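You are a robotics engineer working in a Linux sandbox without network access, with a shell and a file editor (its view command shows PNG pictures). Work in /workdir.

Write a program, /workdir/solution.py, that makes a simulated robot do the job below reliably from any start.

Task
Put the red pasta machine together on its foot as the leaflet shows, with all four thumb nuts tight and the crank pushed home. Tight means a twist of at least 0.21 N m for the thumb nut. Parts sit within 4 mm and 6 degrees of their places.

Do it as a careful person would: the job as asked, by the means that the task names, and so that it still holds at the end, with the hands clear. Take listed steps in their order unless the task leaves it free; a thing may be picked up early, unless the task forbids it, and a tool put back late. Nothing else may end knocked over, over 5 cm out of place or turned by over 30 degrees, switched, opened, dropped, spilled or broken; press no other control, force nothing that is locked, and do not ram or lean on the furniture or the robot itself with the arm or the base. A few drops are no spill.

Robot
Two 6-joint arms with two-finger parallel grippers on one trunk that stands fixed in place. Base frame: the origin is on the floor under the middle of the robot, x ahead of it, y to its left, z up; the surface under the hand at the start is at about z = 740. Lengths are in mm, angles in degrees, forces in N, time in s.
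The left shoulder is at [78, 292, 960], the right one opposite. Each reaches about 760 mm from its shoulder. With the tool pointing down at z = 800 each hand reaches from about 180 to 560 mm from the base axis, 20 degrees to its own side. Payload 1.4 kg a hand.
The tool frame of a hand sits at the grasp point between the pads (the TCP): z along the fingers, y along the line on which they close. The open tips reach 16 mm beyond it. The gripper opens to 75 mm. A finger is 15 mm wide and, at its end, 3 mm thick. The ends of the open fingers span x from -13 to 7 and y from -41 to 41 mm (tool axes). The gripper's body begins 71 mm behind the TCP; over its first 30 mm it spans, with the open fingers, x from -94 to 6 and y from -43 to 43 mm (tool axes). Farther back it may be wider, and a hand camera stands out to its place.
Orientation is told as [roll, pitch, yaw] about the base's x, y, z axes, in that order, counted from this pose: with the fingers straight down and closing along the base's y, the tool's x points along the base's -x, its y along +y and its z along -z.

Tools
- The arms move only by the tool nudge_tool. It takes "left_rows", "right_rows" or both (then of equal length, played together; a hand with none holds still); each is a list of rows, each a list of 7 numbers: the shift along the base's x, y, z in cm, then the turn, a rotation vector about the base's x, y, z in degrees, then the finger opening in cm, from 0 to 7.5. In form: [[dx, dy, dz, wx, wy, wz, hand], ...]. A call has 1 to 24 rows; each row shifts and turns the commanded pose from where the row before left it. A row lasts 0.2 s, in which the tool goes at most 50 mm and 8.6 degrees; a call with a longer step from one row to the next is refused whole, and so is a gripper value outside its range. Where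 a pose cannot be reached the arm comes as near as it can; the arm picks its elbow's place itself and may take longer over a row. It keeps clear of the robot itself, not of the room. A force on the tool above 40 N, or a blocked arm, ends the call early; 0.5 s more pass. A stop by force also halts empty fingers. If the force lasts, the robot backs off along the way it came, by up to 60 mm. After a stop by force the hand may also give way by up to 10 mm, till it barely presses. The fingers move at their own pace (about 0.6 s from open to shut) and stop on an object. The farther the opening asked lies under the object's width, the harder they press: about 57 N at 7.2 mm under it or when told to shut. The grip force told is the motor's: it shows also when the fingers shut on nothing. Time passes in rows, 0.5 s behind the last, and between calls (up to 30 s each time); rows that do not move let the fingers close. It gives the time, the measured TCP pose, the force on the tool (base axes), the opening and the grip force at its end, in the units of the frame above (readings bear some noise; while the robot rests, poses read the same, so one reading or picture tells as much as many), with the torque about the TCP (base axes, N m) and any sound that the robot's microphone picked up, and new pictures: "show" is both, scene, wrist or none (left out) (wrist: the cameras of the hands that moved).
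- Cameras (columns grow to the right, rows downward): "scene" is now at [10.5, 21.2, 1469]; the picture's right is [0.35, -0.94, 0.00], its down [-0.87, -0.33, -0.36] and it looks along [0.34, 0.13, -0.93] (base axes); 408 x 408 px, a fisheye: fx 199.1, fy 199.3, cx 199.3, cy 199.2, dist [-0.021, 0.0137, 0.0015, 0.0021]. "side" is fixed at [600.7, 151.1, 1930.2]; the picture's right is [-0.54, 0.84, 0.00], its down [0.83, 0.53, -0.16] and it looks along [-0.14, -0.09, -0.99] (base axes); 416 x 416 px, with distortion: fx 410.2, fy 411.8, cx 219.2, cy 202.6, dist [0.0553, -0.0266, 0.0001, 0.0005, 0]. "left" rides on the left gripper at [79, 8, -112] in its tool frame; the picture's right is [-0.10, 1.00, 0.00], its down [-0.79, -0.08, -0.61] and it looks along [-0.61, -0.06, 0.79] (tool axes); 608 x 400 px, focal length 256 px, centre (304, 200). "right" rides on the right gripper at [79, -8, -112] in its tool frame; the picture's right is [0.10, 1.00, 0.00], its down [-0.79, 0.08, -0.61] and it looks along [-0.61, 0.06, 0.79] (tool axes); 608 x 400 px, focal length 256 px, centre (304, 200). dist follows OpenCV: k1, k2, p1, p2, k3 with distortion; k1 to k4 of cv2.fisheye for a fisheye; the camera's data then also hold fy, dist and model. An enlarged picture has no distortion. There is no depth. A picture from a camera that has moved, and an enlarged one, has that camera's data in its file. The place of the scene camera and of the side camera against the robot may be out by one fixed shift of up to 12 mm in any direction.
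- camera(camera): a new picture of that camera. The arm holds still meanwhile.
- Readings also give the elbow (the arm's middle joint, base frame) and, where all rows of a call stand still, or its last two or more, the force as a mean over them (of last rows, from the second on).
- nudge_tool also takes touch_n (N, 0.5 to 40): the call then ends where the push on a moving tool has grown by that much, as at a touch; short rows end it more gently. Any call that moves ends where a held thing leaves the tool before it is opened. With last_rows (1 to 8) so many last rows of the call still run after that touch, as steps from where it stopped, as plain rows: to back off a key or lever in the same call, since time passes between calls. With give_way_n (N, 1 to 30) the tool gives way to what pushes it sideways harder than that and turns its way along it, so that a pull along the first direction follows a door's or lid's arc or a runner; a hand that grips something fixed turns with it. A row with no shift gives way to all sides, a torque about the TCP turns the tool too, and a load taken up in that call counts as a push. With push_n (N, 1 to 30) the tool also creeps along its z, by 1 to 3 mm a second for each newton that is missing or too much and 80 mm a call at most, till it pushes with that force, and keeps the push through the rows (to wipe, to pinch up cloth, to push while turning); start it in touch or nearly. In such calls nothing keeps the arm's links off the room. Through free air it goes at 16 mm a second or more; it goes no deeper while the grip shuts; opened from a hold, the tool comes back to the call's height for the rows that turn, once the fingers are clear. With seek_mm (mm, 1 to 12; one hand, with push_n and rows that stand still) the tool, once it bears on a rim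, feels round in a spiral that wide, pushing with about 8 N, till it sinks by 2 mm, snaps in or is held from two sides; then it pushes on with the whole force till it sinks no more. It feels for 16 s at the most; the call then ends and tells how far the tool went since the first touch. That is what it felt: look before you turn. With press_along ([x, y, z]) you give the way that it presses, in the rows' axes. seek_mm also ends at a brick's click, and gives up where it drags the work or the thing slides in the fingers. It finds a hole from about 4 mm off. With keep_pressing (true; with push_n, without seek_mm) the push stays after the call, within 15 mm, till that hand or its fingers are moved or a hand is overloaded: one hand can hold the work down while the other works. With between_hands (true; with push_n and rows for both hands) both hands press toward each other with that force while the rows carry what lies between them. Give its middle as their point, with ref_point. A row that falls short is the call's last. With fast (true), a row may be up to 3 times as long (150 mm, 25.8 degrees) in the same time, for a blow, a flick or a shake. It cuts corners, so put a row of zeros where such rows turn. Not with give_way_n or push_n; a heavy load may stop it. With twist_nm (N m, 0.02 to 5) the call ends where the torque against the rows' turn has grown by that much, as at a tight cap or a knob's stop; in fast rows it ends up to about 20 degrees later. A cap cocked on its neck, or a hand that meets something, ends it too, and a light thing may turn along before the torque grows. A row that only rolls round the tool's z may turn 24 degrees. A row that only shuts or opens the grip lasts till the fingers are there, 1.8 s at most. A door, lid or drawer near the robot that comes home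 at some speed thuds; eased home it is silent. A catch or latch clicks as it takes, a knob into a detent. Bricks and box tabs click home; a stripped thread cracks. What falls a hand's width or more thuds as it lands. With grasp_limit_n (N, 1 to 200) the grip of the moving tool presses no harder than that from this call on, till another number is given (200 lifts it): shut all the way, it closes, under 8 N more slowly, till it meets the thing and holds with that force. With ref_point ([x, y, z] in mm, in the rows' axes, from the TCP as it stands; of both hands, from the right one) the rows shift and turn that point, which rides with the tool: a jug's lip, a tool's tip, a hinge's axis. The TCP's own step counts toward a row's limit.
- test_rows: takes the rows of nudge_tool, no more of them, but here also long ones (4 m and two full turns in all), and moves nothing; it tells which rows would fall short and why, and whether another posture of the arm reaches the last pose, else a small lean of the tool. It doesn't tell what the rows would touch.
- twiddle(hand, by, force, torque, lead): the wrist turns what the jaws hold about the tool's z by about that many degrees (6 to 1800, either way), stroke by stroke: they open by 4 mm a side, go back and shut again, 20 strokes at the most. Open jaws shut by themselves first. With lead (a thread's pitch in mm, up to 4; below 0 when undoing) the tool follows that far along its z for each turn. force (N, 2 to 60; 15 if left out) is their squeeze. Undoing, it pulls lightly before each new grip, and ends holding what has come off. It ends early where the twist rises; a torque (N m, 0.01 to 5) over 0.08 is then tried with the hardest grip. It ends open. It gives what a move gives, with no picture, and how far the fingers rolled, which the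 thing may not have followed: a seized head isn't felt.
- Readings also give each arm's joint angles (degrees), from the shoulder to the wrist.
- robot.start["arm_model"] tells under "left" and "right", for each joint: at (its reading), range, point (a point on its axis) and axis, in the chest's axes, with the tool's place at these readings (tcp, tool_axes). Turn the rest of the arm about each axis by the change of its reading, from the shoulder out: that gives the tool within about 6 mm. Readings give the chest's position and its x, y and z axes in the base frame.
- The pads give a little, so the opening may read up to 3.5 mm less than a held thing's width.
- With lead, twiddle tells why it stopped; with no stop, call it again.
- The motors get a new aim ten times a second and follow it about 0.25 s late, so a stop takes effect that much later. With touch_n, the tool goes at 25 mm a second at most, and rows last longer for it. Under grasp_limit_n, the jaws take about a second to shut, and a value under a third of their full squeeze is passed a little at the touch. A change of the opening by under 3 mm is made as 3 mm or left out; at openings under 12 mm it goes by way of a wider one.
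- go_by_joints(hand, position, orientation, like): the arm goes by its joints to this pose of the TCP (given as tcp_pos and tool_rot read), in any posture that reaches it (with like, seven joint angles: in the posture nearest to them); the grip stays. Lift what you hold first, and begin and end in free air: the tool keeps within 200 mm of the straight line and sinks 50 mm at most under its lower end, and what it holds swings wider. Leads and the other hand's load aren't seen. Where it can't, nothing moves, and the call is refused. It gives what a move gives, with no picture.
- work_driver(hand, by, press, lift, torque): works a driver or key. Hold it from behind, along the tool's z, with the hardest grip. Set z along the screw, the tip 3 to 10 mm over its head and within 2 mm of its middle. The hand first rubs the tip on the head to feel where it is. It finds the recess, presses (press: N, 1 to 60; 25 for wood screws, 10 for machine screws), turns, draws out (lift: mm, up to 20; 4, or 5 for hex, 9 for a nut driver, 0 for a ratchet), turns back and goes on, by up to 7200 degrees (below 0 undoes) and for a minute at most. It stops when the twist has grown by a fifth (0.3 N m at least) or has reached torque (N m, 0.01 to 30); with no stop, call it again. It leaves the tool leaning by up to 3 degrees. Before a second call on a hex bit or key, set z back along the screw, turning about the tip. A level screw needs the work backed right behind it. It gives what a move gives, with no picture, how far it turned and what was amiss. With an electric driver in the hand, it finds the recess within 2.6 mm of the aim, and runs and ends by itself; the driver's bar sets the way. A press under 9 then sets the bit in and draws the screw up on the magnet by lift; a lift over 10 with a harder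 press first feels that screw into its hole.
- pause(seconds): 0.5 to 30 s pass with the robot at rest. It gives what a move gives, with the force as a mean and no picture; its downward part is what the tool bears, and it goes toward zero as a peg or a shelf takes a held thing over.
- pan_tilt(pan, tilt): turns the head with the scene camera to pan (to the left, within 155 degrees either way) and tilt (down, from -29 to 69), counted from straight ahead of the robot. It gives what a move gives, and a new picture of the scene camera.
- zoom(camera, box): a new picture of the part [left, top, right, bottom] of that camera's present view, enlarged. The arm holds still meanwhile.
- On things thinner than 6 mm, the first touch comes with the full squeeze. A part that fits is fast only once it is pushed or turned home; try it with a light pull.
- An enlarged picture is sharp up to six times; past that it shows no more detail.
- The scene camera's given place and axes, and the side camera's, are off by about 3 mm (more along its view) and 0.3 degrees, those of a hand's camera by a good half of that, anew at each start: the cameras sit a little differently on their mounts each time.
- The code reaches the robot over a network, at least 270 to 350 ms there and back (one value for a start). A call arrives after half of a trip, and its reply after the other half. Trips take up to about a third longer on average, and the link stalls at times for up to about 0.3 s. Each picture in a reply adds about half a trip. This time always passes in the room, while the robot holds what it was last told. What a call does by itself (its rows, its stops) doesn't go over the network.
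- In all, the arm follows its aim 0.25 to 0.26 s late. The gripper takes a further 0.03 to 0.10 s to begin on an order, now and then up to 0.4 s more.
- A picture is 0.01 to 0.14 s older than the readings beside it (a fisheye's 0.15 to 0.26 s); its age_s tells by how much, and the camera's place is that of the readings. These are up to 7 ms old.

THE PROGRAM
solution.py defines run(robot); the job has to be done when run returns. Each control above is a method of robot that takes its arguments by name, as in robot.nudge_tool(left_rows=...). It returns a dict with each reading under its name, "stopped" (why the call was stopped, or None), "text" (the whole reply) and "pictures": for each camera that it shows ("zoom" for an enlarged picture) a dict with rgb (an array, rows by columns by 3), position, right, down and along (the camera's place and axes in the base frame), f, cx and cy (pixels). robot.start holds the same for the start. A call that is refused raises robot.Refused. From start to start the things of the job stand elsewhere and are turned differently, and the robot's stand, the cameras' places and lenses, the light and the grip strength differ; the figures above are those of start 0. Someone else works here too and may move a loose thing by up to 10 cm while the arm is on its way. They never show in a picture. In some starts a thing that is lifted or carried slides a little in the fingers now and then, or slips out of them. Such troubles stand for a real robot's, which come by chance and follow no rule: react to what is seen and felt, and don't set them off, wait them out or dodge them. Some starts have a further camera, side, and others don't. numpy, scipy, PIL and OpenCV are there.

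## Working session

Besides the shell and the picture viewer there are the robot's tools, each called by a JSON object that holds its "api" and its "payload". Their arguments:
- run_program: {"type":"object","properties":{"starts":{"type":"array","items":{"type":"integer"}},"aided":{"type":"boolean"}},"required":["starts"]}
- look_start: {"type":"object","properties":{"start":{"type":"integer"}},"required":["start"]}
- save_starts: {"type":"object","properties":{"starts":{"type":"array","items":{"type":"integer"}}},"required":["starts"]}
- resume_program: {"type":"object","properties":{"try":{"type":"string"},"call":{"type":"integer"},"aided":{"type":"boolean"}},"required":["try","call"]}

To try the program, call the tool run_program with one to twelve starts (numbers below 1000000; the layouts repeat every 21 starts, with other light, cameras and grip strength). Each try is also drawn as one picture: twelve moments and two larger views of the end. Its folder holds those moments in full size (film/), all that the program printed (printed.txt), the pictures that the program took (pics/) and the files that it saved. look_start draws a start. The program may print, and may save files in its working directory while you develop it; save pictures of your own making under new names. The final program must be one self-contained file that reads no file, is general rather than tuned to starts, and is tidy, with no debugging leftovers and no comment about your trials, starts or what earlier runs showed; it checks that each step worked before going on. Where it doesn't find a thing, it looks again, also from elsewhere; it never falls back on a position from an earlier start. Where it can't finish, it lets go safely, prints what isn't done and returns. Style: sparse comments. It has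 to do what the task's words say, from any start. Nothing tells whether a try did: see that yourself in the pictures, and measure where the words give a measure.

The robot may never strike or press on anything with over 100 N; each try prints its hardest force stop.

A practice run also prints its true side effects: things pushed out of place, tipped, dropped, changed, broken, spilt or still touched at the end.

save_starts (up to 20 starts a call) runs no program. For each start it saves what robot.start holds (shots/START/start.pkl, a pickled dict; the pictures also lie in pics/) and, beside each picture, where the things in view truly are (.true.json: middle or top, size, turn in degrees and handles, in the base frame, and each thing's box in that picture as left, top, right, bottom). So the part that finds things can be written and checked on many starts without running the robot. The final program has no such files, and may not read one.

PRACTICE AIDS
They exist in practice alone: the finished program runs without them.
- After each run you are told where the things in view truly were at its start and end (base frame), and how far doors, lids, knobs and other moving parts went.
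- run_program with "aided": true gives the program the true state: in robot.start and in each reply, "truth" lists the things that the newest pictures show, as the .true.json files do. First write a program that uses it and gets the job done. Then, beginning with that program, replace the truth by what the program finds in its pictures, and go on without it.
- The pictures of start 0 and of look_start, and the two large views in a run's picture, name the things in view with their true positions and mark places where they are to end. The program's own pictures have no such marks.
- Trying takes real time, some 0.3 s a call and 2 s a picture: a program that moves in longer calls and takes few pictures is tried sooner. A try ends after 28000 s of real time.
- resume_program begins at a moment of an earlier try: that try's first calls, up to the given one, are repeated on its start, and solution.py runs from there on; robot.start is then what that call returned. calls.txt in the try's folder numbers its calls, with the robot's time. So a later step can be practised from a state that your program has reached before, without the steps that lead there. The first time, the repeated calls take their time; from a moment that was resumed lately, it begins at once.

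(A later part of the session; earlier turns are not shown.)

```bash
cd /workdir && cat src/j_job.py && sed -n 272,358p src/g_plan.py && cat x1.py dev.py
```

```text
# ---------------------------------------------------------------- the job

# Where a hand looks round from, and how it is turned there.
LOOKOUTS = [((520, 270, 910), -55), ((330, 170, 1010), -45), ((400, 300, 1000), 10)]


class Job:
    def __init__(self, robot):
        self.bench, self.arms = Bench(), [Arm(robot, name) for name in SIDES]
        self.eyes, self.planner = Eyes(robot, self.bench, self.arms), Planner(self.bench, self.arms)
        self.hands = Hands(self.arms, self.bench, self.eyes, self.planner)
        self.to_do, self.placed, self.unfound = [slot for step in STEPS for slot in step], None, []

    def begin(self):
        for arm in self.arms:
            lifted = np.r_[0.7 * arm.q[0], PARK[1:]]
            arm.follow(arm.sweep(arm.q, lifted) + arm.sweep(lifted, ALOFT))
            arm.parked = True
        self.eyes.survey()

    def seat(self, slot):
        return self.bench.foot.place @ pose(rz(slot[2]), slot[1])

    def shift(self, thing, dearest=32):
        """One go at bringing a part to a handier place; tells whether there was a way."""
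        goals = goals_for(thing.kind, self.seat(next(slot for slot in self.to_do if slot[0] == thing.kind)))
        move = self.planner.plan(thing, goals, True)
        if move:
            self.carry(thing, move, goals)
            return True
        cost, *drag = self.planner.drag(thing)
        if cost < dearest:
            log('== drag', thing.kind, drag[0].name, thing.middle(), drag[2], 'cost %.1f' % cost)  # DEBUG
            thing.moves += 1
            self.hands.drag(thing, *drag)
        return cost < dearest

    def clear_back(self):
        """Fetches a part that the machine would hide from the hands; tells whether there was one."""
        for thing in self.bench.things:
            x, y, _ = apply(inv(self.bench.foot.place), thing.middle())
            if x > 50 and abs(y) < 170 and thing.kind not in FRAMES and thing.moves < 7:
                if np.isinf(self.planner.hardship(thing, thing.place)) and self.shift(thing, 90):
                    return True
        return False

    def fetch(self, things):
        """One go at bringing one of these parts within reach, if need be by moving its neighbours away."""
        loose = [t for t in self.bench.things if not t.fitted and not self.bench.in_machine(t)]
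        things = [t for t in things if t in loose]
        gaps = {other: min(t.shape.distance(apply(inv(t.place) @ other.place, other.shape.at)).min() for t in things)
                for other in loose if things and other not in things and not other.moves}
        neighbours = sorted((other for other in gaps if gaps[other] < 70), key=gaps.get)
        return any(self.shift(t) for t in things + neighbours) or any(self.shift(t, np.inf) for t in things)

    def carry(self, thing, move, goals):
        """Picks a part up; gives the goal that it can be taken to, or sets it down."""
        arm = move.arm
        log('== %s %s from' % (thing.kind, arm.name), thing.middle(), 'to', move.target.place[:3, 3], 'cost %.1f final %d rough %d gap %d' % (move.cost, move.target.final, move.rough, move.gap), 'lean', lean(thing.place @ move.tool), lean(move.target.place @ move.grip), 'slant', rotvec(inv(move.grip) @ move.tool).round(), 'pinch', apply(move.grip, PINCH), move.grip[:3, 1])  # DEBUG
        self.hands.pick(thing, move)
        target = self.planner.best_target(arm, goals if move.target.final else [move.target])
        target = target or self.planner.best_target(arm, self.planner.waystations(thing, goals))
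        if not target:
            return self.hands.put_back(arm)
        return target if target.final else self.hands.set_down(arm, target)

    def mount(self, kind, seat):
        """One go at bringing a part of this kind to its seat or nearer to it."""
        goals, things = goals_for(kind, seat), [t for t in self.bench.things if t.kind == kind and not t.fitted]
        plans = [plan for plan in ((self.planner.plan(t, goals), t) for t in things) if plan[0]]
        if not plans:
            if self.fetch(things):
                return
            raise Trouble(f'no {kind} can be reached')
        move, thing = min(plans, key=lambda plan: plan[0].cost + 6 * (not plan[0].target.final))
        arm, target = move.arm, self.carry(thing, move, goals)
        if not target:
            return
        log('   goal', offset(target.place, seat), 'lean', lean(target.place @ inv(arm.in_hand)))  # DEBUG
        thing.failures.append((arm, move.tool))
        self.hands.insert(arm, target)
        thing.fitted, self.placed, thing.failures = True, thing, []
        if kind == 'crank':
            self.hands.swing_down(arm, seat)
        self.hands.let_go(arm, self.hands.release_opening(arm))
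        if kind not in ('nut', 'crank') and not self.eyes.check_seat(arm, thing, target.seat):
            self.placed = None
            raise Trouble(f'the {kind} does not sit right')

    def step(self, slot):
        """One go at a step of the leaflet; tells whether it is done."""
        kind, seat = slot[0], self.seat(slot)
        if not any(t.fitted for t in self.bench.things) and self.clear_back():
            return False
        if not self.placed:
            self.mount(kind, seat)
            if self.placed and kind in ('nut', 'crank'): self.checkpoint()  # DEBUG
        if not self.placed:
            return False
        if kind == 'nut':
            self.hands.screw_down(self.placed, seat)
        if kind == 'crank':
            self.hands.push_home(self.placed, seat)
        self.placed = None
        return True

    def search(self):
        """Looks for the missing parts from the head, then through the hands' cameras."""
        for arm in self.arms:
            if np.abs(arm.q - ALOFT).max() > 12:
                self.hands.travel(arm, ALOFT)
        self.eyes.look_over()
        for arm, (at, yaw) in itertools.product(self.arms, LOOKOUTS):
            if self.bench.missing():
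                self.hands.gauge(arm)
                self.hands.travel(arm, arm.joints(pose(rz(yaw * arm.side) @ ry(-15) @ DOWN, np.multiply(at, (1, arm.side, 1)))))
                self.eyes.look_round(arm)
        self.unfound = self.bench.missing()
        if self.unfound:
            self.bench.phantoms = []

    def empty_hands(self, trouble=None):
        for arm in self.arms:
            thing = arm.held
            if thing and thing.fitted:
                self.hands.let_go(arm, arm.width + 16)
            elif thing and (isinstance(trouble, Slipped) or arm.width < 1):
                self.bench.things.remove(thing)
                self.hands.let_go(arm, max(arm.opening, 30))
            elif thing:
                self.hands.put_back(arm)

    def recover(self, trouble):
        if isinstance(trouble, Lost):
            self.bench.things.remove(trouble.thing)
            self.bench.phantoms += [trouble.thing] * trouble.thing.unproven
            self.placed = None
        self.empty_hands(trouble)

    def work(self):
        trouble, setbacks = None, 0
        while self.to_do and setbacks < 30:
            try:
                if trouble:
                    self.recover(trouble)
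                trouble, kind = None, self.to_do[0][0]
                self.checkpoint()  # DEBUG
                at_hand = self.placed or any(t.kind == kind and not t.fitted for t in self.bench.things)
                if self.bench.missing() != self.unfound or not at_hand:
                    self.search()
                setbacks += 0.5
                if self.step(self.to_do[0]):
                    self.to_do, setbacks = self.to_do[1:], 0
            except Exception as error:
                if isinstance(error, Done): raise  # DEBUG
                trouble, setbacks = error, setbacks + 1
                log('TROUBLE', error if isinstance(error, Trouble) else traceback.format_exc())  # DEBUG
                self.troubles = getattr(self, 'troubles', 0) + 1  # DEBUG
                if self.troubles > SETUP.get('troubles', 4): raise  # DEBUG
        if self.to_do:
            raise trouble or Trouble(f'no headway with the {self.to_do[0][0]}')

    def finish(self):
        """Leaves the hands empty and clear."""
        for arm in self.arms:
            for action in (self.empty_hands, lambda: self.hands.travel(arm, PARK)):
                try:
                    action()
                except Exception as error:
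                    print(f'The {arm.name} hand could not be cleared: {error}')


def run(robot):
    job = Job(robot)
    try:
        job.begin()
        job.work()
    except Exception as error:
        print(f'Stopped: {error}')
    job.finish()
    print('Not done: ' + ', '.join(kind for kind, _, _ in job.to_do) if job.to_do else 'The pasta machine is put together.')
        """The cost of each pair of a grip and a target; room for the hand is checked till enough cheap ones are found."""
        places, away = np.array([t.place for t in targets]), np.array([t.way * t.entry for t in targets])
        tools = places[None] @ grips[:, None]
        q, cost = self.strain(arm, tools, away, 46 - 8 * leeway, 5.5 - 1.5 * leeway)
        postures = [q]
        if targets[0].final:
            cost = cost + (6 * (tools[..., 2, :3] @ GAZE + 0.5).clip(0)) ** 2
        if targets[0].turned:
            cost = cost + stroke_costs(q[..., 5], np.isfinite(cost))
        if targets[0].onward is not None:
            q, more = self.strain(arm, raised(tools, np.array([t.onward for t in targets])), HOVER * UP, 35, 4 - leeway)
            postures, cost = postures + [q], cost + more / 4
        cost = (cost + costs[:, None] + [t.cost for t in targets]).ravel()
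        order, total = np.argsort(cost)[:8000], np.full(len(cost), np.inf)
        for start in range(0, len(order), 200):
            i = order[start:start + 200]
            i = i[cost[i] + 0.8 < min(limit, np.sort(total)[:enough][-1])]
            if not len(i):
                break
            width = widths[i // len(targets)]
            room = leeway + np.min([self.arm_clearance(arm, q.reshape(-1, 6)[i], [width, width + 5], [thing], 6) for q in postures], 0)
            total[i] = cost[i] + np.where(room > 0.3, 5 / room.clip(0.3), np.inf)
        return np.where(total < limit, total, np.inf).reshape(len(grips), -1)

    def best_target(self, arm, targets, leeway=2.0):
        """The best of the targets for the part in a hand, if it can reach any."""
        if not targets:
            return None
        costs = self.drops(arm, arm.held, inv(arm.in_hand)[None], np.array([arm.width + 2]), np.zeros(1), targets, leeway=leeway)
        return targets[np.argmin(costs)] if np.isfinite(costs).any() else None

    def pickable(self, thing, grasps, place):
        """Per arm, the grasps that it can take on a part at a place: indices, costs and finger gaps."""
        among, options = np.flatnonzero((place @ grasps.tools)[:, 2, 2] < -0.1), {}
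        for arm in self.arms:
            cost, gaps = self.picks(arm, thing, place, grasps, among)
            cost += thing.shunned(arm, grasps.tools[among])
            i = np.argsort(cost)[:np.isfinite(cost).sum()]
            if len(i):
                options[arm] = among[i], cost[i], gaps[i]
        return options

    def hardship(self, thing, place):
        """How hard a part at a place will be to pinch once the machine stands."""
        self.bench.fixtures['machine'] = Thing('machine', self.bench.foot.place)
        options = self.pickable(thing, self.grasps(thing.kind), place)
        del self.bench.fixtures['machine']
        return min((costs[0] for _, costs, _ in options.values()), default=np.inf)

    def best_move(self, thing, grasps, options, targets, most=2000):
        best = None
        for arm, (among, costs, gaps) in options.items():
            i = np.flatnonzero(~(grasps.rough[among] & targets[0].final))[:most]
            if len(i):
                total = self.drops(arm, thing, grasps.grips[among[i]], grasps.widths[among[i]], costs[i], targets,
                                   best.cost if best else np.inf)
                g, t = np.unravel_index(np.argmin(total), total.shape)
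                if np.isfinite(total[g, t]):
                    best = Move(arm, grasps, among[i[g]], gaps[i[g]], targets[t], total[g, t])
        return best

    def spots(self, thing, rests, count=140):
        """Free places on the table's near part to set a part down at."""
        shape, yaws = thing.shape, range(0, 360, 30)
        turned = np.array([self.bench.rested(shape, rz(a) @ r, np.zeros(3)) for r in rests for a in yaws])
        grid = np.mgrid[280:500:25, -500:501:25, :1].reshape(3, -1).T
        places = np.concatenate([raised(turned, at) for at in grid[self.bench.on_table(grid, 35)]])
        points = carried(places, shape.at[::len(shape.at) // 40])
        room = np.where(self.bench.on_table(points, 15).all(1), self.clearance(points, 0, [thing], 45, False), 0)
        room[(self.bench.floor(points) > TABLE_Z).any(1)] = 0
        room = np.minimum(room, self.bench.foot.shape.distance(apply(inv(self.bench.foot.place), points)).min(1) / 1.6)
        places, room = places[room > 14], room[room > 14]
        chosen = np.argsort(-room - 35 * RANDOM.random(len(room)))
        return [Target(places[i], 60 / room[i]) for i in chosen[:count * 4]]

    def finishing_costs(self, thing, goals, spots):
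        """What it would cost to take a part from each spot to its goal, going by reach alone at the spot."""
        grasps, places = self.grasps(thing.kind), np.array([s.place for s in spots])
        best = np.full(len(spots), np.inf)
        for arm in self.arms:
            among = np.flatnonzero(~grasps.rough)
            costs = self.drops(arm, thing, grasps.tools[among], grasps.widths[among], grasps.costs[among], goals, 30, 0, 1000).min(1)
            i = np.argsort(costs)[:min(np.isfinite(costs).sum(), 150)]
            if len(i):
                tools = places[:, None] @ grasps.tools[among[i]]
                low = carried(tools.reshape(-1, 4, 4), LOWEST)[..., 2].min(1).reshape(tools.shape[:2]) < TABLE_Z + 0.7
                best = np.minimum(best, (self.strain(arm, tools, HOVER * UP)[1] + costs[i] + np.where(low, np.inf, 0)).min(1))
def crank_tests(self, arm, crank, seat):
    t0 = arm.tool(); q = arm.q; way = seat[:3, 1]; at = apply(inv(t0), seat[:3, 3]); f = 0
    def to(g, hold=3):
        nonlocal f
        arm.send([arm.rest_aim(q, np.r_[x * way, 0, 0, 0], at) for x in [*np.linspace(f, g, int(abs(g - f) / 3) + 2)] + [g] * hold]); f = g
        log('   push test', g, offset(arm.tool(), t0), arm.force)
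    for g in (15, 28, 34, 0, -3, -5.5, 0, 20, 0): to(g)
    self.eyes.gauge_crank(arm, crank, seat)
Hands.crank_tests = crank_tests
def short_job(job):
    L = START % 21; nuts = slots('nut')
    order = slots(*FRAMES) + {0: slots('crank') + slots('yoke')[:1] + nuts[1:2], 16: slots('crank'), 3: []}.get(L, [])
    job.to_do = order + [s for st in STEPS for s in st if s not in order]; SETUP['until'] = 19 - len(order)
    job.work()
def mixed(job):
    if START % 21 in SETUP['short']: SETUP['secs'] = SETUP['short_secs']; short_job(job)
    else: job.work()


# ---- development harness (not part of the final program)
import os, pickle, time, traceback, json
np.set_printoptions(precision=2, suppress=True, linewidth=220)
LOG = open('log.txt', 'w')
CLOCK = {'t': 0.0, 'n': 0, 'pic': 0}
def log(*a): print('%4d %5.0f' % (CLOCK['n'], CLOCK['t']), *a, file=LOG, flush=True)
def lean(T): return round(angle(T[:3, 2], -UP))
class Done(Exception): pass
class Counted:
    def __init__(self, robot): self._r, self.start, self.Refused = robot, robot.start, robot.Refused
    def __getattr__(self, name):
        def call(**k):
            cpu = time.process_time() - CLOCK.get('cpu', time.process_time()); CLOCK['sum'] = CLOCK.get('sum', 0) + cpu
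            if cpu > 1.5: log('      cpu %.1f' % cpu)
            try: r = getattr(self._r, name)(**k)
            except self.Refused as e: log('REFUSED', name, e); raise
            finally: CLOCK['cpu'] = time.process_time()
            if CLOCK['t'] - CLOCK.setdefault('t0', CLOCK['t']) > SETUP.get('secs', 1e9): raise Done()
            CLOCK['n'] += 1; CLOCK['t'] = r.get('time_s', CLOCK['t'])
            odd = [l for l in r['text'].split('\n') if l.split(':')[0] not in KEYS and 'joints allow' not in l and 'mean force' not in l and 'truth' not in l and 'stops so far' not in l] if name != 'zoom' else []
            if r.get('stopped') or (odd and name not in ('pan_tilt',)): log('  TEXT', r.get('stopped'), odd)
            if r.get('truth'):
                CLOCK['truth'] = r['truth']['things'] if isinstance(r['truth'], dict) else r['truth']
                with open('truth.pk', 'ab') as f: pickle.dump((CLOCK['n'], CLOCK['truth']), f)
            return r
        return call
KEYS = {h + '_' + k for h in SIDES for k in ('tcp_pos', 'tool_rot', 'contact_force', 'wrist_torque', 'gripper_width', 'grip_force', 'joint angles', 'elbow')} | {'time_s', 'chest position', 'chest axes', 'head pan, tilt', ''}
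def overlay(view, tag, sets, screens):
    os.makedirs('n', exist_ok=True); im = view.rgb[:, :, ::-1].copy()
    for bodies, col in sets:
        for p in view.edges(bodies, screens)[1]: cv2.circle(im, tuple((p * 8).astype(int)), 6, col, -1, cv2.LINE_AA, 3)
    CLOCK['pic'] += 1; cv2.putText(im, '%d %s' % (CLOCK['n'], tag), (3, 14), 0, 0.5, (0, 255, 255), 1); cv2.imwrite('n/%04d_%s.jpg' % (CLOCK['n'], tag), im)
def dump(view, tag, **k):
    os.makedirs('n', exist_ok=True)
    save('n/%04d_%s.pk' % (CLOCK['n'], tag), dict(jpg=cv2.imencode('.png', view.rgb)[1] if False else None, f=view.f, centre=view.centre, place=view.place, **k))
def note(self, view, tag, fit, bodies, screens):
    log('    ', tag, fit.twist, 'q %.2f n %d' % (fit.quality, fit.count))
    overlay(view, tag, [([(s, fit.motion @ p) for s, p in bodies], (255, 255, 0))], screens)
    dump(view, tag, bodies=bodies, screens=screens, motion=fit.motion)
def note_sighting(self, view, thing, seen, screens):
    log('     spot', [(offset(s.place, thing.place), 'agree %.2f q %.2f shown %.2f' % (s.agreement, s.quality, s.shown)) for s in seen[:1]])
    overlay(view, 'spot', [([(thing.shape, s.place)], (255, 255, 0)) for s in seen[:1]] or [([thing.body()], (0, 0, 255))], screens)
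    dump(view, 'spot', bodies=[thing.body()], screens=screens, motion=seen[0].place @ inv(thing.place) if seen else np.eye(4))
Eyes.note, Eyes.note_sighting = note, note_sighting
_send = Arm.send
def send(self, aims, *a, **k):
    q0 = self.q
    try: return _send(self, aims, *a, **k)
    finally:
        import inspect; fr = inspect.currentframe().f_back
        with open('moves.pk', 'ab') as f: pickle.dump(dict(n=CLOCK['n'], side=self.side, q0=q0, aims=np.array(aims), q=self.q, by=fr.f_code.co_name, free=fr.f_locals.get('free'), held=self.held.kind if self.held else None, in_hand=self.in_hand, force=self.force, error=self.error, torque=getattr(self, 'torque', None)), f)
Arm.send = send
def named():
    d = {('shape', k): v for k, v in SHAPES.items()}; d.update({('finger', k): v for k, v in FINGERS.items()}); d['rail', 0] = RAIL
    d.update({('class', k): v for k, v in globals().items() if isinstance(v, type) and v.__module__ == Job.__module__}); return d
def save(path, what):
    ids = {id(v): k for k, v in named().items()}
    class P(pickle.Pickler):
        def persistent_id(s, o): return ('robot', 0) if isinstance(o, Counted) else ('none', 0) if isinstance(o, Sighting) else ('dict', 0) if isinstance(o, dict) and any(isinstance(v, Grasps) for v in o.values()) else ids.get(id(o))
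    with open(path, 'wb') as f: P(f).dump(what)
def restore(path, robot=None):
    d = named(); d['robot', 0] = robot; d['none', 0] = None; d['dict', 0] = {}
    class U(pickle.Unpickler):
        def persistent_load(s, k): return d[k]
    return U(open(path, 'rb')).load()
def checkpoint(self):
    save('ck_%04d.pk' % CLOCK['n'], self); log('CHECKPOINT', len(self.to_do)); print(CLOCK['n'], CLOCK['t'], file=open('cks.txt', 'a'))
    if len(self.to_do) <= SETUP.get('until', -1): raise Done()
Job.checkpoint = checkpoint
START = int(os.getcwd().split('start')[-1].split('_')[0])
def slots(*kinds): return [s for step in STEPS for s in step if s[0] in kinds]
SETUP = json.load(open('/workdir/setup.json')) if os.path.exists('/workdir/setup.json') else {}
def run(robot):
    robot = Counted(robot); t0 = time.time()
    try:
        if robot.start['time_s'] > 0:
            import glob
            found = [l.split() + [f] for f in sorted(glob.glob('/workdir/runs/*_start%d/cks.txt' % START)) for l in open(f)]
            n, t, f = min(found[::-1], key=lambda c: abs(float(c[1]) - robot.start['time_s']))
            CLOCK['n'] = int(n); CLOCK['t'] = robot.start['time_s']; log('from', f, n, t)
            job = restore(f.replace('cks.txt', 'ck_%04d.pk' % int(n)), robot); job.__dict__.setdefault('placed', None); job.__dict__.setdefault('unfound', []); job.bench.__dict__.setdefault('phantoms', []); [a.__dict__.setdefault('calls', 99) for a in job.arms]; job.troubles = 0
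            job.eyes.arms = job.arms
            if not hasattr(job.eyes, 'whole'): job.eyes.whole = robot.pan_tilt(pan=0, tilt=55)['pictures']['scene']
            for t in job.bench.things: t.__dict__.setdefault('upset', False); t.__dict__.setdefault('evidence', np.zeros((2, 2)))
            for a in job.arms: log('resumed', a.name, solve(a.side, a.read_tool(robot.start)) - a.q)
        else:
            job = Job(robot); job.begin()
        (globals()[SETUP['call_fn']] if SETUP.get('call_fn') else Job.work)(job)
        job.finish(); log('FINISHED')
    except Done: log('DONE')
    except Exception: log(traceback.format_exc()); print(traceback.format_exc().split('\n')[-2][:100])
    try: job.checkpoint()
    except Exception: pass
    print('left', len(job.to_do), 'calls', CLOCK['n'], 'sim', round(CLOCK['t']), 'real', round(time.time() - t0), 'cpu', round(CLOCK.get('sum', 0)))
def true_of(name, near):
    ts = [t for t in CLOCK.get('truth') or [] if name in t['name']] if isinstance(CLOCK.get('truth'), list) else []
    t = min(ts, key=lambda t: norm(np.array(t['centre']) - near), default=None)
    return t and {k: t[k] for k in ('centre', 'yaw', 'tilt') if k in t}
```

```bash
cd /workdir && cat src/h_eyes.py && cat src/c_parts.py
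```

```text
# ---------------------------------------------------------------- looking

class Eyes:
    """Takes pictures and reads from them where the arms, the machine and the parts are."""

    def __init__(self, robot, bench, arms):
        self.robot, self.bench, self.arms = robot, bench, arms
        self.whole, self.head_shift = None, np.eye(4)

    def overview(self):
        """The whole table through the head camera, enlarged piece by piece."""
        whole = self.whole = self.robot.pan_tilt(pan=0, tilt=55)['pictures']['scene']
        pixels = to_pixels(whole, [(x, y, TABLE_Z) for x in (215, 500, 870) for y in (-700, 0, 700)])
        low, high, tile = pixels.min(0), pixels.max(0), whole['rgb'].shape[1] / 5
        xs, ys = (np.linspace(a, b - tile, int(np.ceil((b - a) / (0.9 * tile) - 0.1))) for a, b in zip(low, high))
        tiles = [self.robot.zoom(camera='scene', box=[*map(float, (x, y, x + tile, y + tile))])['pictures']['zoom']
                 for x in xs for y in ys]
        return View(stitched(whole, tiles), picture_place(whole))

    def survey(self):
        view = self.overview()
        told = view.place
        self.bench.survey(view)
        self.head_shift = view.place @ inv(told)

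    def look(self, arm, points=None, margin=12.0):
        """A picture from a hand's camera, enlarged to the points if there are any."""
        size = arm.lens.size
        low, high = np.zeros(2), size
        if points is not None:
            arm.lens.place = arm.camera()
            pixels, margin = arm.lens.pixels(points), margin * arm.lens.scale(points.mean(0))
            low, high = (pixels.min(0) - margin).clip(0, size), (pixels.max(0) + margin).clip(0, size)
        span = size * np.clip(((high - low) / size).max(), 0.2, 1)
        low = ((low + high - span) / 2).clip(0, size - span)
        picture = self.robot.zoom(camera=arm.name, box=[*map(float, low), *map(float, low + span)])['pictures']['zoom']
        return View(picture, arm.camera())

    def machine(self, but=None):
        return [self.bench.foot.body()] + [t.body() for t in self.bench.things if t.fitted and t is not but]

    def loose(self, arm, also=None):
        return [t.body() for t in self.bench.things if not t.fitted or t is also] + arm.gripper()

    def anchor(self, arm, view, but=None):
        """Sets the arm's error right by the machine in a picture; tells whether that worked."""
        bodies, screens, start = self.machine(but), self.loose(arm, but), np.eye(4)
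        shape, place = bodies[0]
        centre = apply(place, shape.middle)
        doubt = 4 * arm.doubt(centre) + spread(EYE, 1, 1, 1, 0.3, 0.3, 0.3)
        off = np.sqrt(np.trace(doubt[:3, :3])) / 2
        if off > 6:
            view.classify().hide(arm.gripper())
            start = view.locate(shape, place, 4 * off, (-24, -12, 0, 12, 24), (-8, -4, 0, 4, 8)) @ inv(place)
            screens = arm.gripper()
        first = int(np.clip(2.5 * off * view.scale(centre), 7, 16))
        fit = view.fit(bodies, doubt, screens, start, (first,) * (1 + (off > 6)) + (first * 2 // 3, 5, 4))
        if fit.quality < 0.72:
            others = [view.fit(bodies, doubt, screens, shifted(fit.motion, s * step), (14, 9, 5, 4))
                      for step in (view.place[:3, :3] * (4, 4, 7)).T for s in BOTH]
            fit = max([fit] + others, key=lambda f: f.quality + 0.04 * (f is fit))
        self.note(view, 'anchor', fit, bodies, screens)  # DEBUG
        if fit.quality < 0.4 or fit.count < 150:
            return False
        arm.learn(lambda error: arm.camera(error=error), inv(fit.motion) @ view.place, centre, fit.information)
        view.place = inv(fit.motion) @ view.place
        return True

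    def glance(self, point):
        """The machine round a point through the head camera, whose place is set right by it."""
        at, half = to_pixels(self.whole, apply(inv(self.head_shift), point)), self.whole['rgb'].shape[1] / 12
        picture = self.robot.zoom(camera='scene', box=[*map(float, at - half), *map(float, at + half)])['pictures']['zoom']
        view = View(picture, self.head_shift @ picture_place(picture))
        view.balls = np.array([(*apply(links[int(k)], centre), radius) for links in (arm.links() for arm in self.arms)
                               for k, *centre, radius in ARM_BALLS])
        screens = self.loose(self.arms[0]) + self.arms[1].gripper()
        fit = view.fit(self.machine(), spread(EYE, 2, 2, 2, 0.3, 0.3, 0.3), screens, reaches=(7, 5, 4))
        self.note(view, 'glance', fit, self.machine(), screens)  # DEBUG
        if fit.quality > 0.4 and fit.count > 200:
            self.head_shift, view.place = inv(fit.motion) @ self.head_shift, inv(fit.motion) @ view.place
        return view

    def gauge_fingers(self, arm, view):
        """Learns how the camera sits on the hand from the fingers in its picture."""
        place_of = lambda error: nudged(arm.mount, error[9:15])
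        view.place, fingers = place_of(arm.error), arm.gripper(np.eye(4))[:2]
        fit = view.fit(fingers, spread(EYE, 2.5, 2.5, 2.5, 0.25, 0.25, 0.25), reaches=(16, 12, 8, 5, 4))
        self.note(view, 'fingers', fit, fingers, [])  # DEBUG
        if fit.quality > 0.3:
            arm.learn(place_of, inv(fit.motion) @ view.place, fit.centre, fit.information, (0.6, 0.5))

    def level(self, arm, view, thing, fit):
        """A part that lies flat on the table tells how high and how upright the camera is."""
        flat = self.bench.rested(thing.shape, levelled(thing), thing.middle())
        off = offset(flat, thing.place)
        if norm(off[3:]) < 4 and abs(off[2]) < 14 and not self.bench.near_rack(thing.shape, thing.place):
            planar = fit.information[:, [0, 1, 5]]
            information = fit.information - planar @ np.linalg.solve(planar[[0, 1, 5]] + 1e-4 * EYE, planar.T)
            seen = flat @ inv(thing.place) @ view.place
            arm.learn(lambda error: arm.camera(error=error), seen, thing.middle(), information, (1.2, 0.8))
            thing.place, view.place = arm.camera() @ inv(view.place) @ thing.place, arm.camera()

    def spot(self, arm, thing, doubt, trusting=True, again=True):
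        """Finds a loose part afresh within some mm of where it was; tells whether it is there.

        A part that is hidden from here can only be taken on trust."""
        bench = self.bench
        if bench.in_machine(thing):
            return self.fix(arm, thing)
        view = self.look(arm, apply(thing.place, thing.shape.corners), 12 + 2 * doubt)
        screens = bench.bodies([thing]) + arm.gripper()
        if not view.shows(thing.body(), screens):
            self.anchor(arm, self.look(arm))
            return trusting
        bench.prepare(view, screens)
        seen = bench.refind(view, thing, screens, doubt)
        seen.good |= seen.sharp
        if doubt > 3 and (thing.upset or not seen.good or seen.quality < 0.62):
            others = [s for rest in RESTS[thing.kind] for s in bench.search(
                view, thing.kind, bench.turns(thing.kind, rest), view.pixels(thing.middle()), 30, screens, 3)]
            log('     others', [(round(s.score), round(s.outline), s.good, s.place[2, :3]) for s in [seen] + others])  # DEBUG
            seen = max([seen] + others, key=lambda s: s.good * (1e4 + s.worth * (1.15 if s is seen else 1)))
        self.note_sighting(view, thing, [seen], screens)  # DEBUG
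        if seen.good:
            thing.place, thing.upset = seen.place, False
            if doubt > 3:
                self.level(arm, view, thing, seen.fit)
                if thing.kind in FRAMES:
                    bench.tell_frames_apart(view, [thing], arm.gripper())
        elif again and doubt > 3 and self.anchor(arm, self.look(arm)):
            return self.spot(arm, thing, doubt, trusting, False)
        return seen.good

    def weigh(self, views, thing, start, covariance, screens, first=10):
        """Fits a part from a start in one or two pictures: how much speaks for the outcome, the fit and the place."""
        fit = views[0].fit([(thing.shape, start)], covariance, screens, np.eye(4), (first, first * 2 // 3, 5, 4), *views[1:])
        place, rating = fit.motion @ start, 6 * (fit.quality - 0.4) * fit.count / views[0].scale(fit.centre)
        if MAIN_MATERIAL[thing.kind] in (RED, BRASS, BLUE):
            rating += sum(view.classify().colour_fit((thing.shape, place), screens) for view in views) * min(1, 20 / thing.shape.radius) ** 0.5
        return rating, fit, place

    def gauge_load(self, arm, view, slip=1.0, head=None):
        """Measures how the part sits in the hand; tells whether it was seen there."""
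        thing, tool = arm.held, view.place @ inv(arm.camera()) @ arm.tool()
        screens, pinch, across = arm.gripper(tool) + self.bench.bodies([thing]), apply(tool, PINCH), tool[:3, 1]
        reach = lever(apply(tool @ arm.in_hand, thing.shape.middle) - pinch)
        doubt = reach @ spread(tool, 2.5 * slip, 1.2, 2.5 * slip, 1.5 * slip, 4 * slip, 1.5 * slip) @ reach.T
        views, first = [view] + [head] * bool(head), int(np.clip(3 * slip * view.scale(pinch), 6, 18))
        rating, fit, place = self.weigh(views, thing, tool @ arm.in_hand, doubt, screens, first)
        for again in range(2):
            if fit.quality > 0.66 and (again or not head):
                break
            down = unit(np.cross(across, place[:3, np.argmax((thing.shape.high - thing.shape.low) * (1 - np.abs(across @ place[:3, :3])))]))
            twists = [np.r_[s * a * np.cross(down, across) + b * down, 0, 0, 0] for s in BOTH
                      for a, b in ((4, 0), (8, 0), (14, 0), (20, 0), (0, 4 * s), (0, 8 * s), (6, 4), (6, -4)) if a < thing.shape.radius / 2]
            twists += [np.r_[0, 0, 0, s * a * across] for s in BOTH for a in (5, 10, 16, 24, 33, 45, 60)[:3 if fit.quality > 0.66 else 7]]
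            other = max((self.weigh(views, thing, nudged(place, twist, pinch), doubt, screens, first) for twist in twists),
                        key=lambda o: o[0])
            if other[1].quality < 0.5 or other[0] < rating * (1.01 if head else 1.15):
                break
            rating, fit, place = other
        self.note(view, 'load', Fit(place @ inv(tool @ arm.in_hand), apply(tool @ arm.in_hand, thing.shape.middle), 0, fit.quality, fit.count), [(thing.shape, tool @ arm.in_hand)], screens)  # DEBUG
        if head: overlay(head, 'headload', [([(thing.shape, place)], (255, 255, 0))], screens)  # DEBUG
        if fit.quality < 0.4:
            return False
        arm.in_hand = inv(arm.tool()) @ place
        arm.carry()
        return True

    def fix(self, arm, thing):
        """Finds a part in or on the machine near where it is thought to be, with two cameras; tells whether it is there."""
        view = self.look(arm, apply(thing.place, thing.shape.corners), 40)
        self.anchor(arm, view)
        views, screens = [view, self.glance(thing.middle())], self.bench.bodies([thing]) + arm.gripper()
        rating, fit, place = self.weigh(views, thing, thing.place, spread(EYE, 1.2, 1.2, 1.5, 1, 1, 1), screens)
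        for size in (8, 5, 3):
            if fit.quality > 0.66:
                break
            turns = np.clip(size * 70 / thing.shape.radius * np.array([1, 2, 1]), 0, 35)
            starts = [nudged(place, RANDOM.normal(size=6) * np.r_[size, size, size, turns], apply(place, thing.shape.middle))
                      for _ in range(30)]
            doubt = spread(EYE, 5, 5, 5, 5, 8, 5)
            rough = sorted((self.weigh(views[1:], thing, start, doubt, screens, 12) for start in starts), key=lambda r: -r[0])
            other = max((self.weigh(views, thing, r[2], doubt, screens, 16) for r in rough[:8]), key=lambda r: r[0])
            rating, fit, place = other if other[0] > rating + 0.25 * abs(rating) else (rating, fit, place)
        self.note(view, 'fix', Fit(place @ inv(thing.place), thing.middle(), 0, fit.quality, fit.count), [thing.body()], screens)  # DEBUG
        overlay(views[1], 'headfix', [([(thing.shape, place)], (255, 255, 0))], screens)  # DEBUG
        if fit.quality > 0.5:
            thing.place = place
        return fit.quality > 0.5

    def check_seat(self, arm, thing, seat):
        """Looks at a part that has been let go; tells whether it sits as it should."""
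        thing.place, thing.fitted = seat, False
        if not self.fix(arm, thing):
            raise Lost(thing)
        if misfit(thing, seat) < 1:
            thing.place, thing.fitted = seat, True
        return thing.fitted

    def gauge_stud(self, arm, seat):
        """A nut's seat, set right by the tip of its stud, which has play in the yoke."""
        view = self.look(arm, apply(seat, SHAPES['nut'].corners), 32)
        self.anchor(arm, view)
        fit = view.fit([(SHAPES['stud'], seat)], spread(EYE, 0.8, 0.8, 0.12, 0.01, 0.01, 0.01),
                       self.machine()[1:] + self.loose(arm), reaches=(12, 8, 5, 4))
        self.note(view, 'stud', fit, [(SHAPES['stud'], seat)], self.machine()[1:] + self.loose(arm))  # DEBUG
        return shifted(seat, fit.twist[:3] * (fit.quality > 0.6))

    def gauge_nut(self, arm, nut, seat):
        """Measures how high a nut stands on its stud; tells whether it is seen there."""
        view = self.look(arm, apply(nut.place, nut.shape.corners), 60)
        self.anchor(arm, view, nut)
        screens = self.bench.bodies([nut]) + arm.gripper()
        fits = [view.fit([(nut.shape, seat)], spread(EYE, 0.5, 0.5, 4, 0.7, 0.7, 10), screens, shifted(np.eye(4), z * UP), (7, 5, 4))
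                for z in (0, 2, 4, 6)]
        fit = max(fits, key=lambda f: f.quality)
        self.note(view, 'nut', fit, [(nut.shape, seat)], screens)  # DEBUG
        if fit.quality > 0.55:
            nut.place = shifted(seat, np.clip(0.3 * (nut.place - seat)[2, 3] + 0.7 * fit.twist[2], 0, 8) * UP)
        return fit.quality > 0.55

    def gauge_crank(self, arm, crank, seat):
        """Measures how far the crank stands out and how it hangs."""
        view = self.look(arm, apply(seat, crank.shape.corners), 40)
        self.anchor(arm, view, crank)
        views, screens = [view, self.glance(crank.middle())], self.bench.bodies([crank]) + arm.gripper()
        starts = [seat @ pose(rx(3) @ ry(a), (0, -out, 0.8)) for a in range(-24, 25, 6) for out in (2.5, 6, 10)]
        doubt = spread(seat, 2, 2.5, 0.6, 1.5, 4, 1)
        _, fit, place = max((self.weigh(views, crank, start, doubt, screens) for start in starts), key=lambda r: r[0])
        self.note(view, 'crank', Fit(place @ inv(seat), crank.middle(), 0, fit.quality, fit.count), [(crank.shape, seat)], screens)  # DEBUG
        overlay(views[1], 'headcrank', [([(crank.shape, place)], (255, 255, 0))], screens)  # DEBUG
        if fit.quality < 0.5:
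            raise Lost(crank)
        crank.place = place
        log('   crank', offset(inv(seat) @ crank.place, np.eye(4)), true_of('crank', crank.middle()))  # DEBUG
        return offset(inv(seat) @ crank.place, np.eye(4))

    def find_missing(self, view, screens, sway=0.0):
        for fallen in (False, True):
            if self.bench.missing():
                found = self.bench.discover(view, screens, sway, fallen)
                for thing in found:
                    thing.upset = thing.unproven = True
                log('   found', [(t.kind, t.middle(), t.place[2, :3]) for t in found], 'missing', self.bench.missing())  # DEBUG
        overlay(view, 'review', [(self.bench.bodies(), (255, 255, 0))], screens)  # DEBUG

    def review(self, view):
        """Forgets the loose parts that a picture doesn't show where they were."""
        bench = self.bench
        for thing in [t for t in bench.things if not t.fitted]:
            others = bench.bodies([thing])
            if view.inside(view.pixels(thing.middle()), 20):
                bench.prepare(view, others)
                seen = bench.settle(view, thing.kind, thing.place, others, 3)
                if seen.shown > 0.5 and not seen.good:
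                    log('   forgot', thing.kind, thing.middle(), seen.agreement, seen.quality)  # DEBUG
                    bench.things.remove(thing)

    def look_round(self, arm):
        """Looks for the missing parts through a hand's camera, enlarging its picture piece by piece."""
        self.anchor(arm, self.look(arm))
        for corner in itertools.product((0, 0.275, 0.55), (0.1, 0.55)):
            box = np.r_[corner, np.add(corner, 0.45)] * np.tile(arm.lens.size, 2)
            view = View(self.robot.zoom(camera=arm.name, box=box.tolist())['pictures']['zoom'], arm.camera())
            self.find_missing(view, arm.gripper(), 4)

    def look_over(self):
        view = self.overview()
        fit = view.fit(self.machine(), spread(EYE, 10, 10, 10, 0.4, 0.4, 0.4), reaches=(6, 4, 4),
                       start=inv(self.head_shift))
        view.place = inv(fit.motion) @ view.place
        self.review(view)
        self.find_missing(view, [])


# ---------------------------------------------------------------- the machine

STUD_X, STUD_Y, STUD_TOP = 43.0, 87.0, 103.5
STUD = [(0, 3), (STUD_TOP - 2, 3), (STUD_TOP, 2)]
FRAME_TOP, YOKE_TOP, ROLLER_X, FOOT_HEIGHT = 62.0, 94.0, 13.5, 48.0
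BOTH = (-1, 1)


def foot_shape():
    pieces = [box((-60, 60), (-102, 102), (-8, 0), PALE), box((-85, 85), (-105, 105), (-FOOT_HEIGHT, -8), WOOD)]
    for a in BOTH:
        pieces.append(box((a * 27, a * 30.7), (-55.4, 55.4), (0, 4), PALE))
        for b in BOTH:
            pieces += [lathe((a * STUD_X, b * STUD_Y, 0), STUD, 2, PALE),
                       lathe((a * 73.3, b * 80, 0), [(-8, 3.9), (-5.4, 3.9)], 2, PALE)]
    return Shape(pieces)


def frame_shape(boss_radius, boss_material):
    lines = loop(ring((0, 23, 30), 5.4, 1), (0, 1, 0)) if boss_material == MIRROR else []
    for s in BOTH:
        a, b, c, d = s * 1.4, s * 25.6, s * 10.75, s * 16.25
        rim = [(c, -11), (c, -7.6), (a, -7.6), (a, 7.6), (b, 7.6), (b, -7.6), (d, -7.6), (d, -11)]
        lines += loop([(*p, FRAME_TOP) for p in rim], UP, False) + loop(ring((s * STUD_X, 0, FRAME_TOP), 3.6, 2), UP)
        lines += loop([(c, -11, FRAME_TOP), (c, -11, 40), (d, -11, 40), (d, -11, FRAME_TOP)], (0, -1, 0), False)
    return Shape([box((-55, 55), (-11, 11), (0, FRAME_TOP), RED),
                  lathe((0, 0, 30), [(11, boss_radius), (23, boss_radius)], 1, boss_material)], lines)


def yoke_shape():
    pieces = [box((-55, 55), (-11, 11), (21, 31.8), RED), lathe((0, 0, 0), [(31.8, 3), (38, 3), (41, 1.6)], 2, PALE)]
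    pieces += [box((s * 26.7, s * 55), (-11, 11), (0, 21), RED) for s in BOTH]
    return Shape(pieces, [e for s in BOTH for e in loop(ring((s * STUD_X, 0, 31.8), 4, 2), UP)])


def bearing_shape():
    pieces = [box((-11.5, 11.5), (-7, 7), (0, 11.2), BRASS)]
    for s in BOTH:
        prong = [(5.55, 11.2), (11.5, 11.2), (11.5, 30), (7.55, 30), (5.55, 26.8)]
        for outline in (prong, [(5.55, 11.2), (5.55, 14.5), (2.2, 11.2)]):
            pieces.append(prism([(s * x, z) for x, z in outline], (-7, 7), 1, BRASS))
    return Shape(pieces, step=1.2)


def hopper_shape():
    pieces, lines = [], []
    for s in BOTH:
        pieces += [prism([(s * 16.4, 0), (s * 13.6, 0), (s * 26.6, 35.6), (s * 29.4, 35.6)], (-70.1, 70.1), 1, PALE),
                   prism([(16.4, 0), (-16.4, 0), (-29.4, 35.6), (29.4, 35.6)], (s * 70.1, s * 73.3), 1, PALE),
                   box((-11.1, 11.1), (s * 73.3, s * 97.4), (8.1, 11.3), PALE)]
        lines += loop(ring((0, s * STUD_Y, 11.3), 3.85, 2), UP)
    return Shape(pieces, lines)


def crank_shape():
    return Shape([lathe((0, 0, 0), [(0, 4), (20.4, 4), (21.4, 3)], 1, PALE),
                  lathe((0, 0, 0), [(-14, 9), (-13, 10), (-1, 10), (0, 9)], 1, PALE),
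                  box((-5.6, 5.6), (-9.9, -5.2), (-63, -8), PALE),
                  lathe((0, 0, -58.4), [(-9.9, 6.6), (-12.9, 9.6), (-59.6, 9.6), (-64.6, 5.6)], 1, WOOD)], step=1.5)


def rack_shape():
    cleats = [box((x + a * gap, x + a * (gap + 4)), (b * 44, b * 56), (8, 12.5), WOOD)
              for x, gap in ((71.3, 2.6), (34, 2.6), (-13.6, 12), (-66.4, 12)) for a in BOTH for b in BOTH]
    return Shape([box((-90, 90), (-100, 100), (0, 8), WOOD)] + cleats, step=4)


SHAPES = {
    'leaflet': Shape([prism([(0, 0), (152, 264), (156, 264), (156, 0)], (-211.5, 211.5), 1, PALE)], step=6),
    'rack': rack_shape(),
    'machine': Shape([box((-57, 57), (-101, 101), (0, 112), RED)], step=50),
    'foot': foot_shape(),
    'stud': Shape([lathe((0, 0, -YOKE_TOP), [(YOKE_TOP - 4, 3)] + STUD[1:], 2, PALE)], step=0.6),
    'dial frame': frame_shape(16, BLACK),
    'crank frame': frame_shape(11, MIRROR),
    'chute': Shape([prism([(-26, 0), (26, 0), (26, 35.5), (-26, 10)], (-74.5, 74.5), 1, PALE)]),
    'scraper': Shape([box((-2, 2), (-83, 83), (0, 11.2), BLUE), box((-2, 2), (-73, 73), (11.2, 15), BLUE)], step=1.5),
    'bearing': bearing_shape(),
    'roller': Shape([lathe((0, 0, 0), [(-h, r), (h, r)], 1, PALE, 32) for h, r in ((74, 12.5), (93, 4.9))]),
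    'yoke': yoke_shape(),
    'nut': Shape([lathe((0, 0, 0), [(4.7, 14), (17, 14)], 2, BLACK, 12), lathe((0, 0, 0), [(0, 8), (4.7, 8)], 2, BRASS)],
                 loop(ring((0, 0, 17), 3.3, 2), UP), step=1.2),
    'hopper': hopper_shape(),
    'crank': crank_shape(),
}


# ---------------------------------------------------------------- the gripper

# Along a finger: z, the x of its sloping edge, and how far its inner and outer face lie from the pad's plane.
FINGER = np.array([(16, -6, 0, 2.8), (-5, -25, 0.7, 7.3), (-38, -65, 1.9, 18.5), (-64, -94, 2.8, 28)])
FINGER_EDGE = 6.0
FINGERS = {s: Shape([Piece([(x, s * y, z) for z, far, *faces in pair for x in (FINGER_EDGE, far) for y in faces], BLACK)
                     for pair in zip(FINGER, FINGER[1:])], step=1.5) for s in BOTH}
TRUNK = Shape([box((-110, 112), (-460, 460), (820, 900), BLACK), box((-50, 50), (-50, 50), (900, 1550), BLACK)], step=200)
RAIL = Shape([box((-94, 7), (-46, 46), (-90, -62), BLACK)], step=20)


class Thing:
    def __init__(self, kind, place):
        self.become(kind, place)
        self.fitted = self.upset = self.unproven = False
        self.evidence, self.moves, self.failures = np.zeros((2, 2)), 0, []

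    def become(self, kind, place):
        self.kind, self.place, self.shape = kind, place, SHAPES[kind]

    def body(self):
        return self.shape, self.place

    def shunned(self, arm, grips):
        """An extra cost for grips like those that have failed."""
        return sum(4.0 * (hand is arm) * (norm(grips[:, :3, 3] - grip[:3, 3], axis=1) < 10)
                   * (grips[:, :3, 2] @ grip[:3, 2] > 0.96) for hand, grip in self.failures)

    def middle(self):
        return apply(self.place, self.shape.middle)
```

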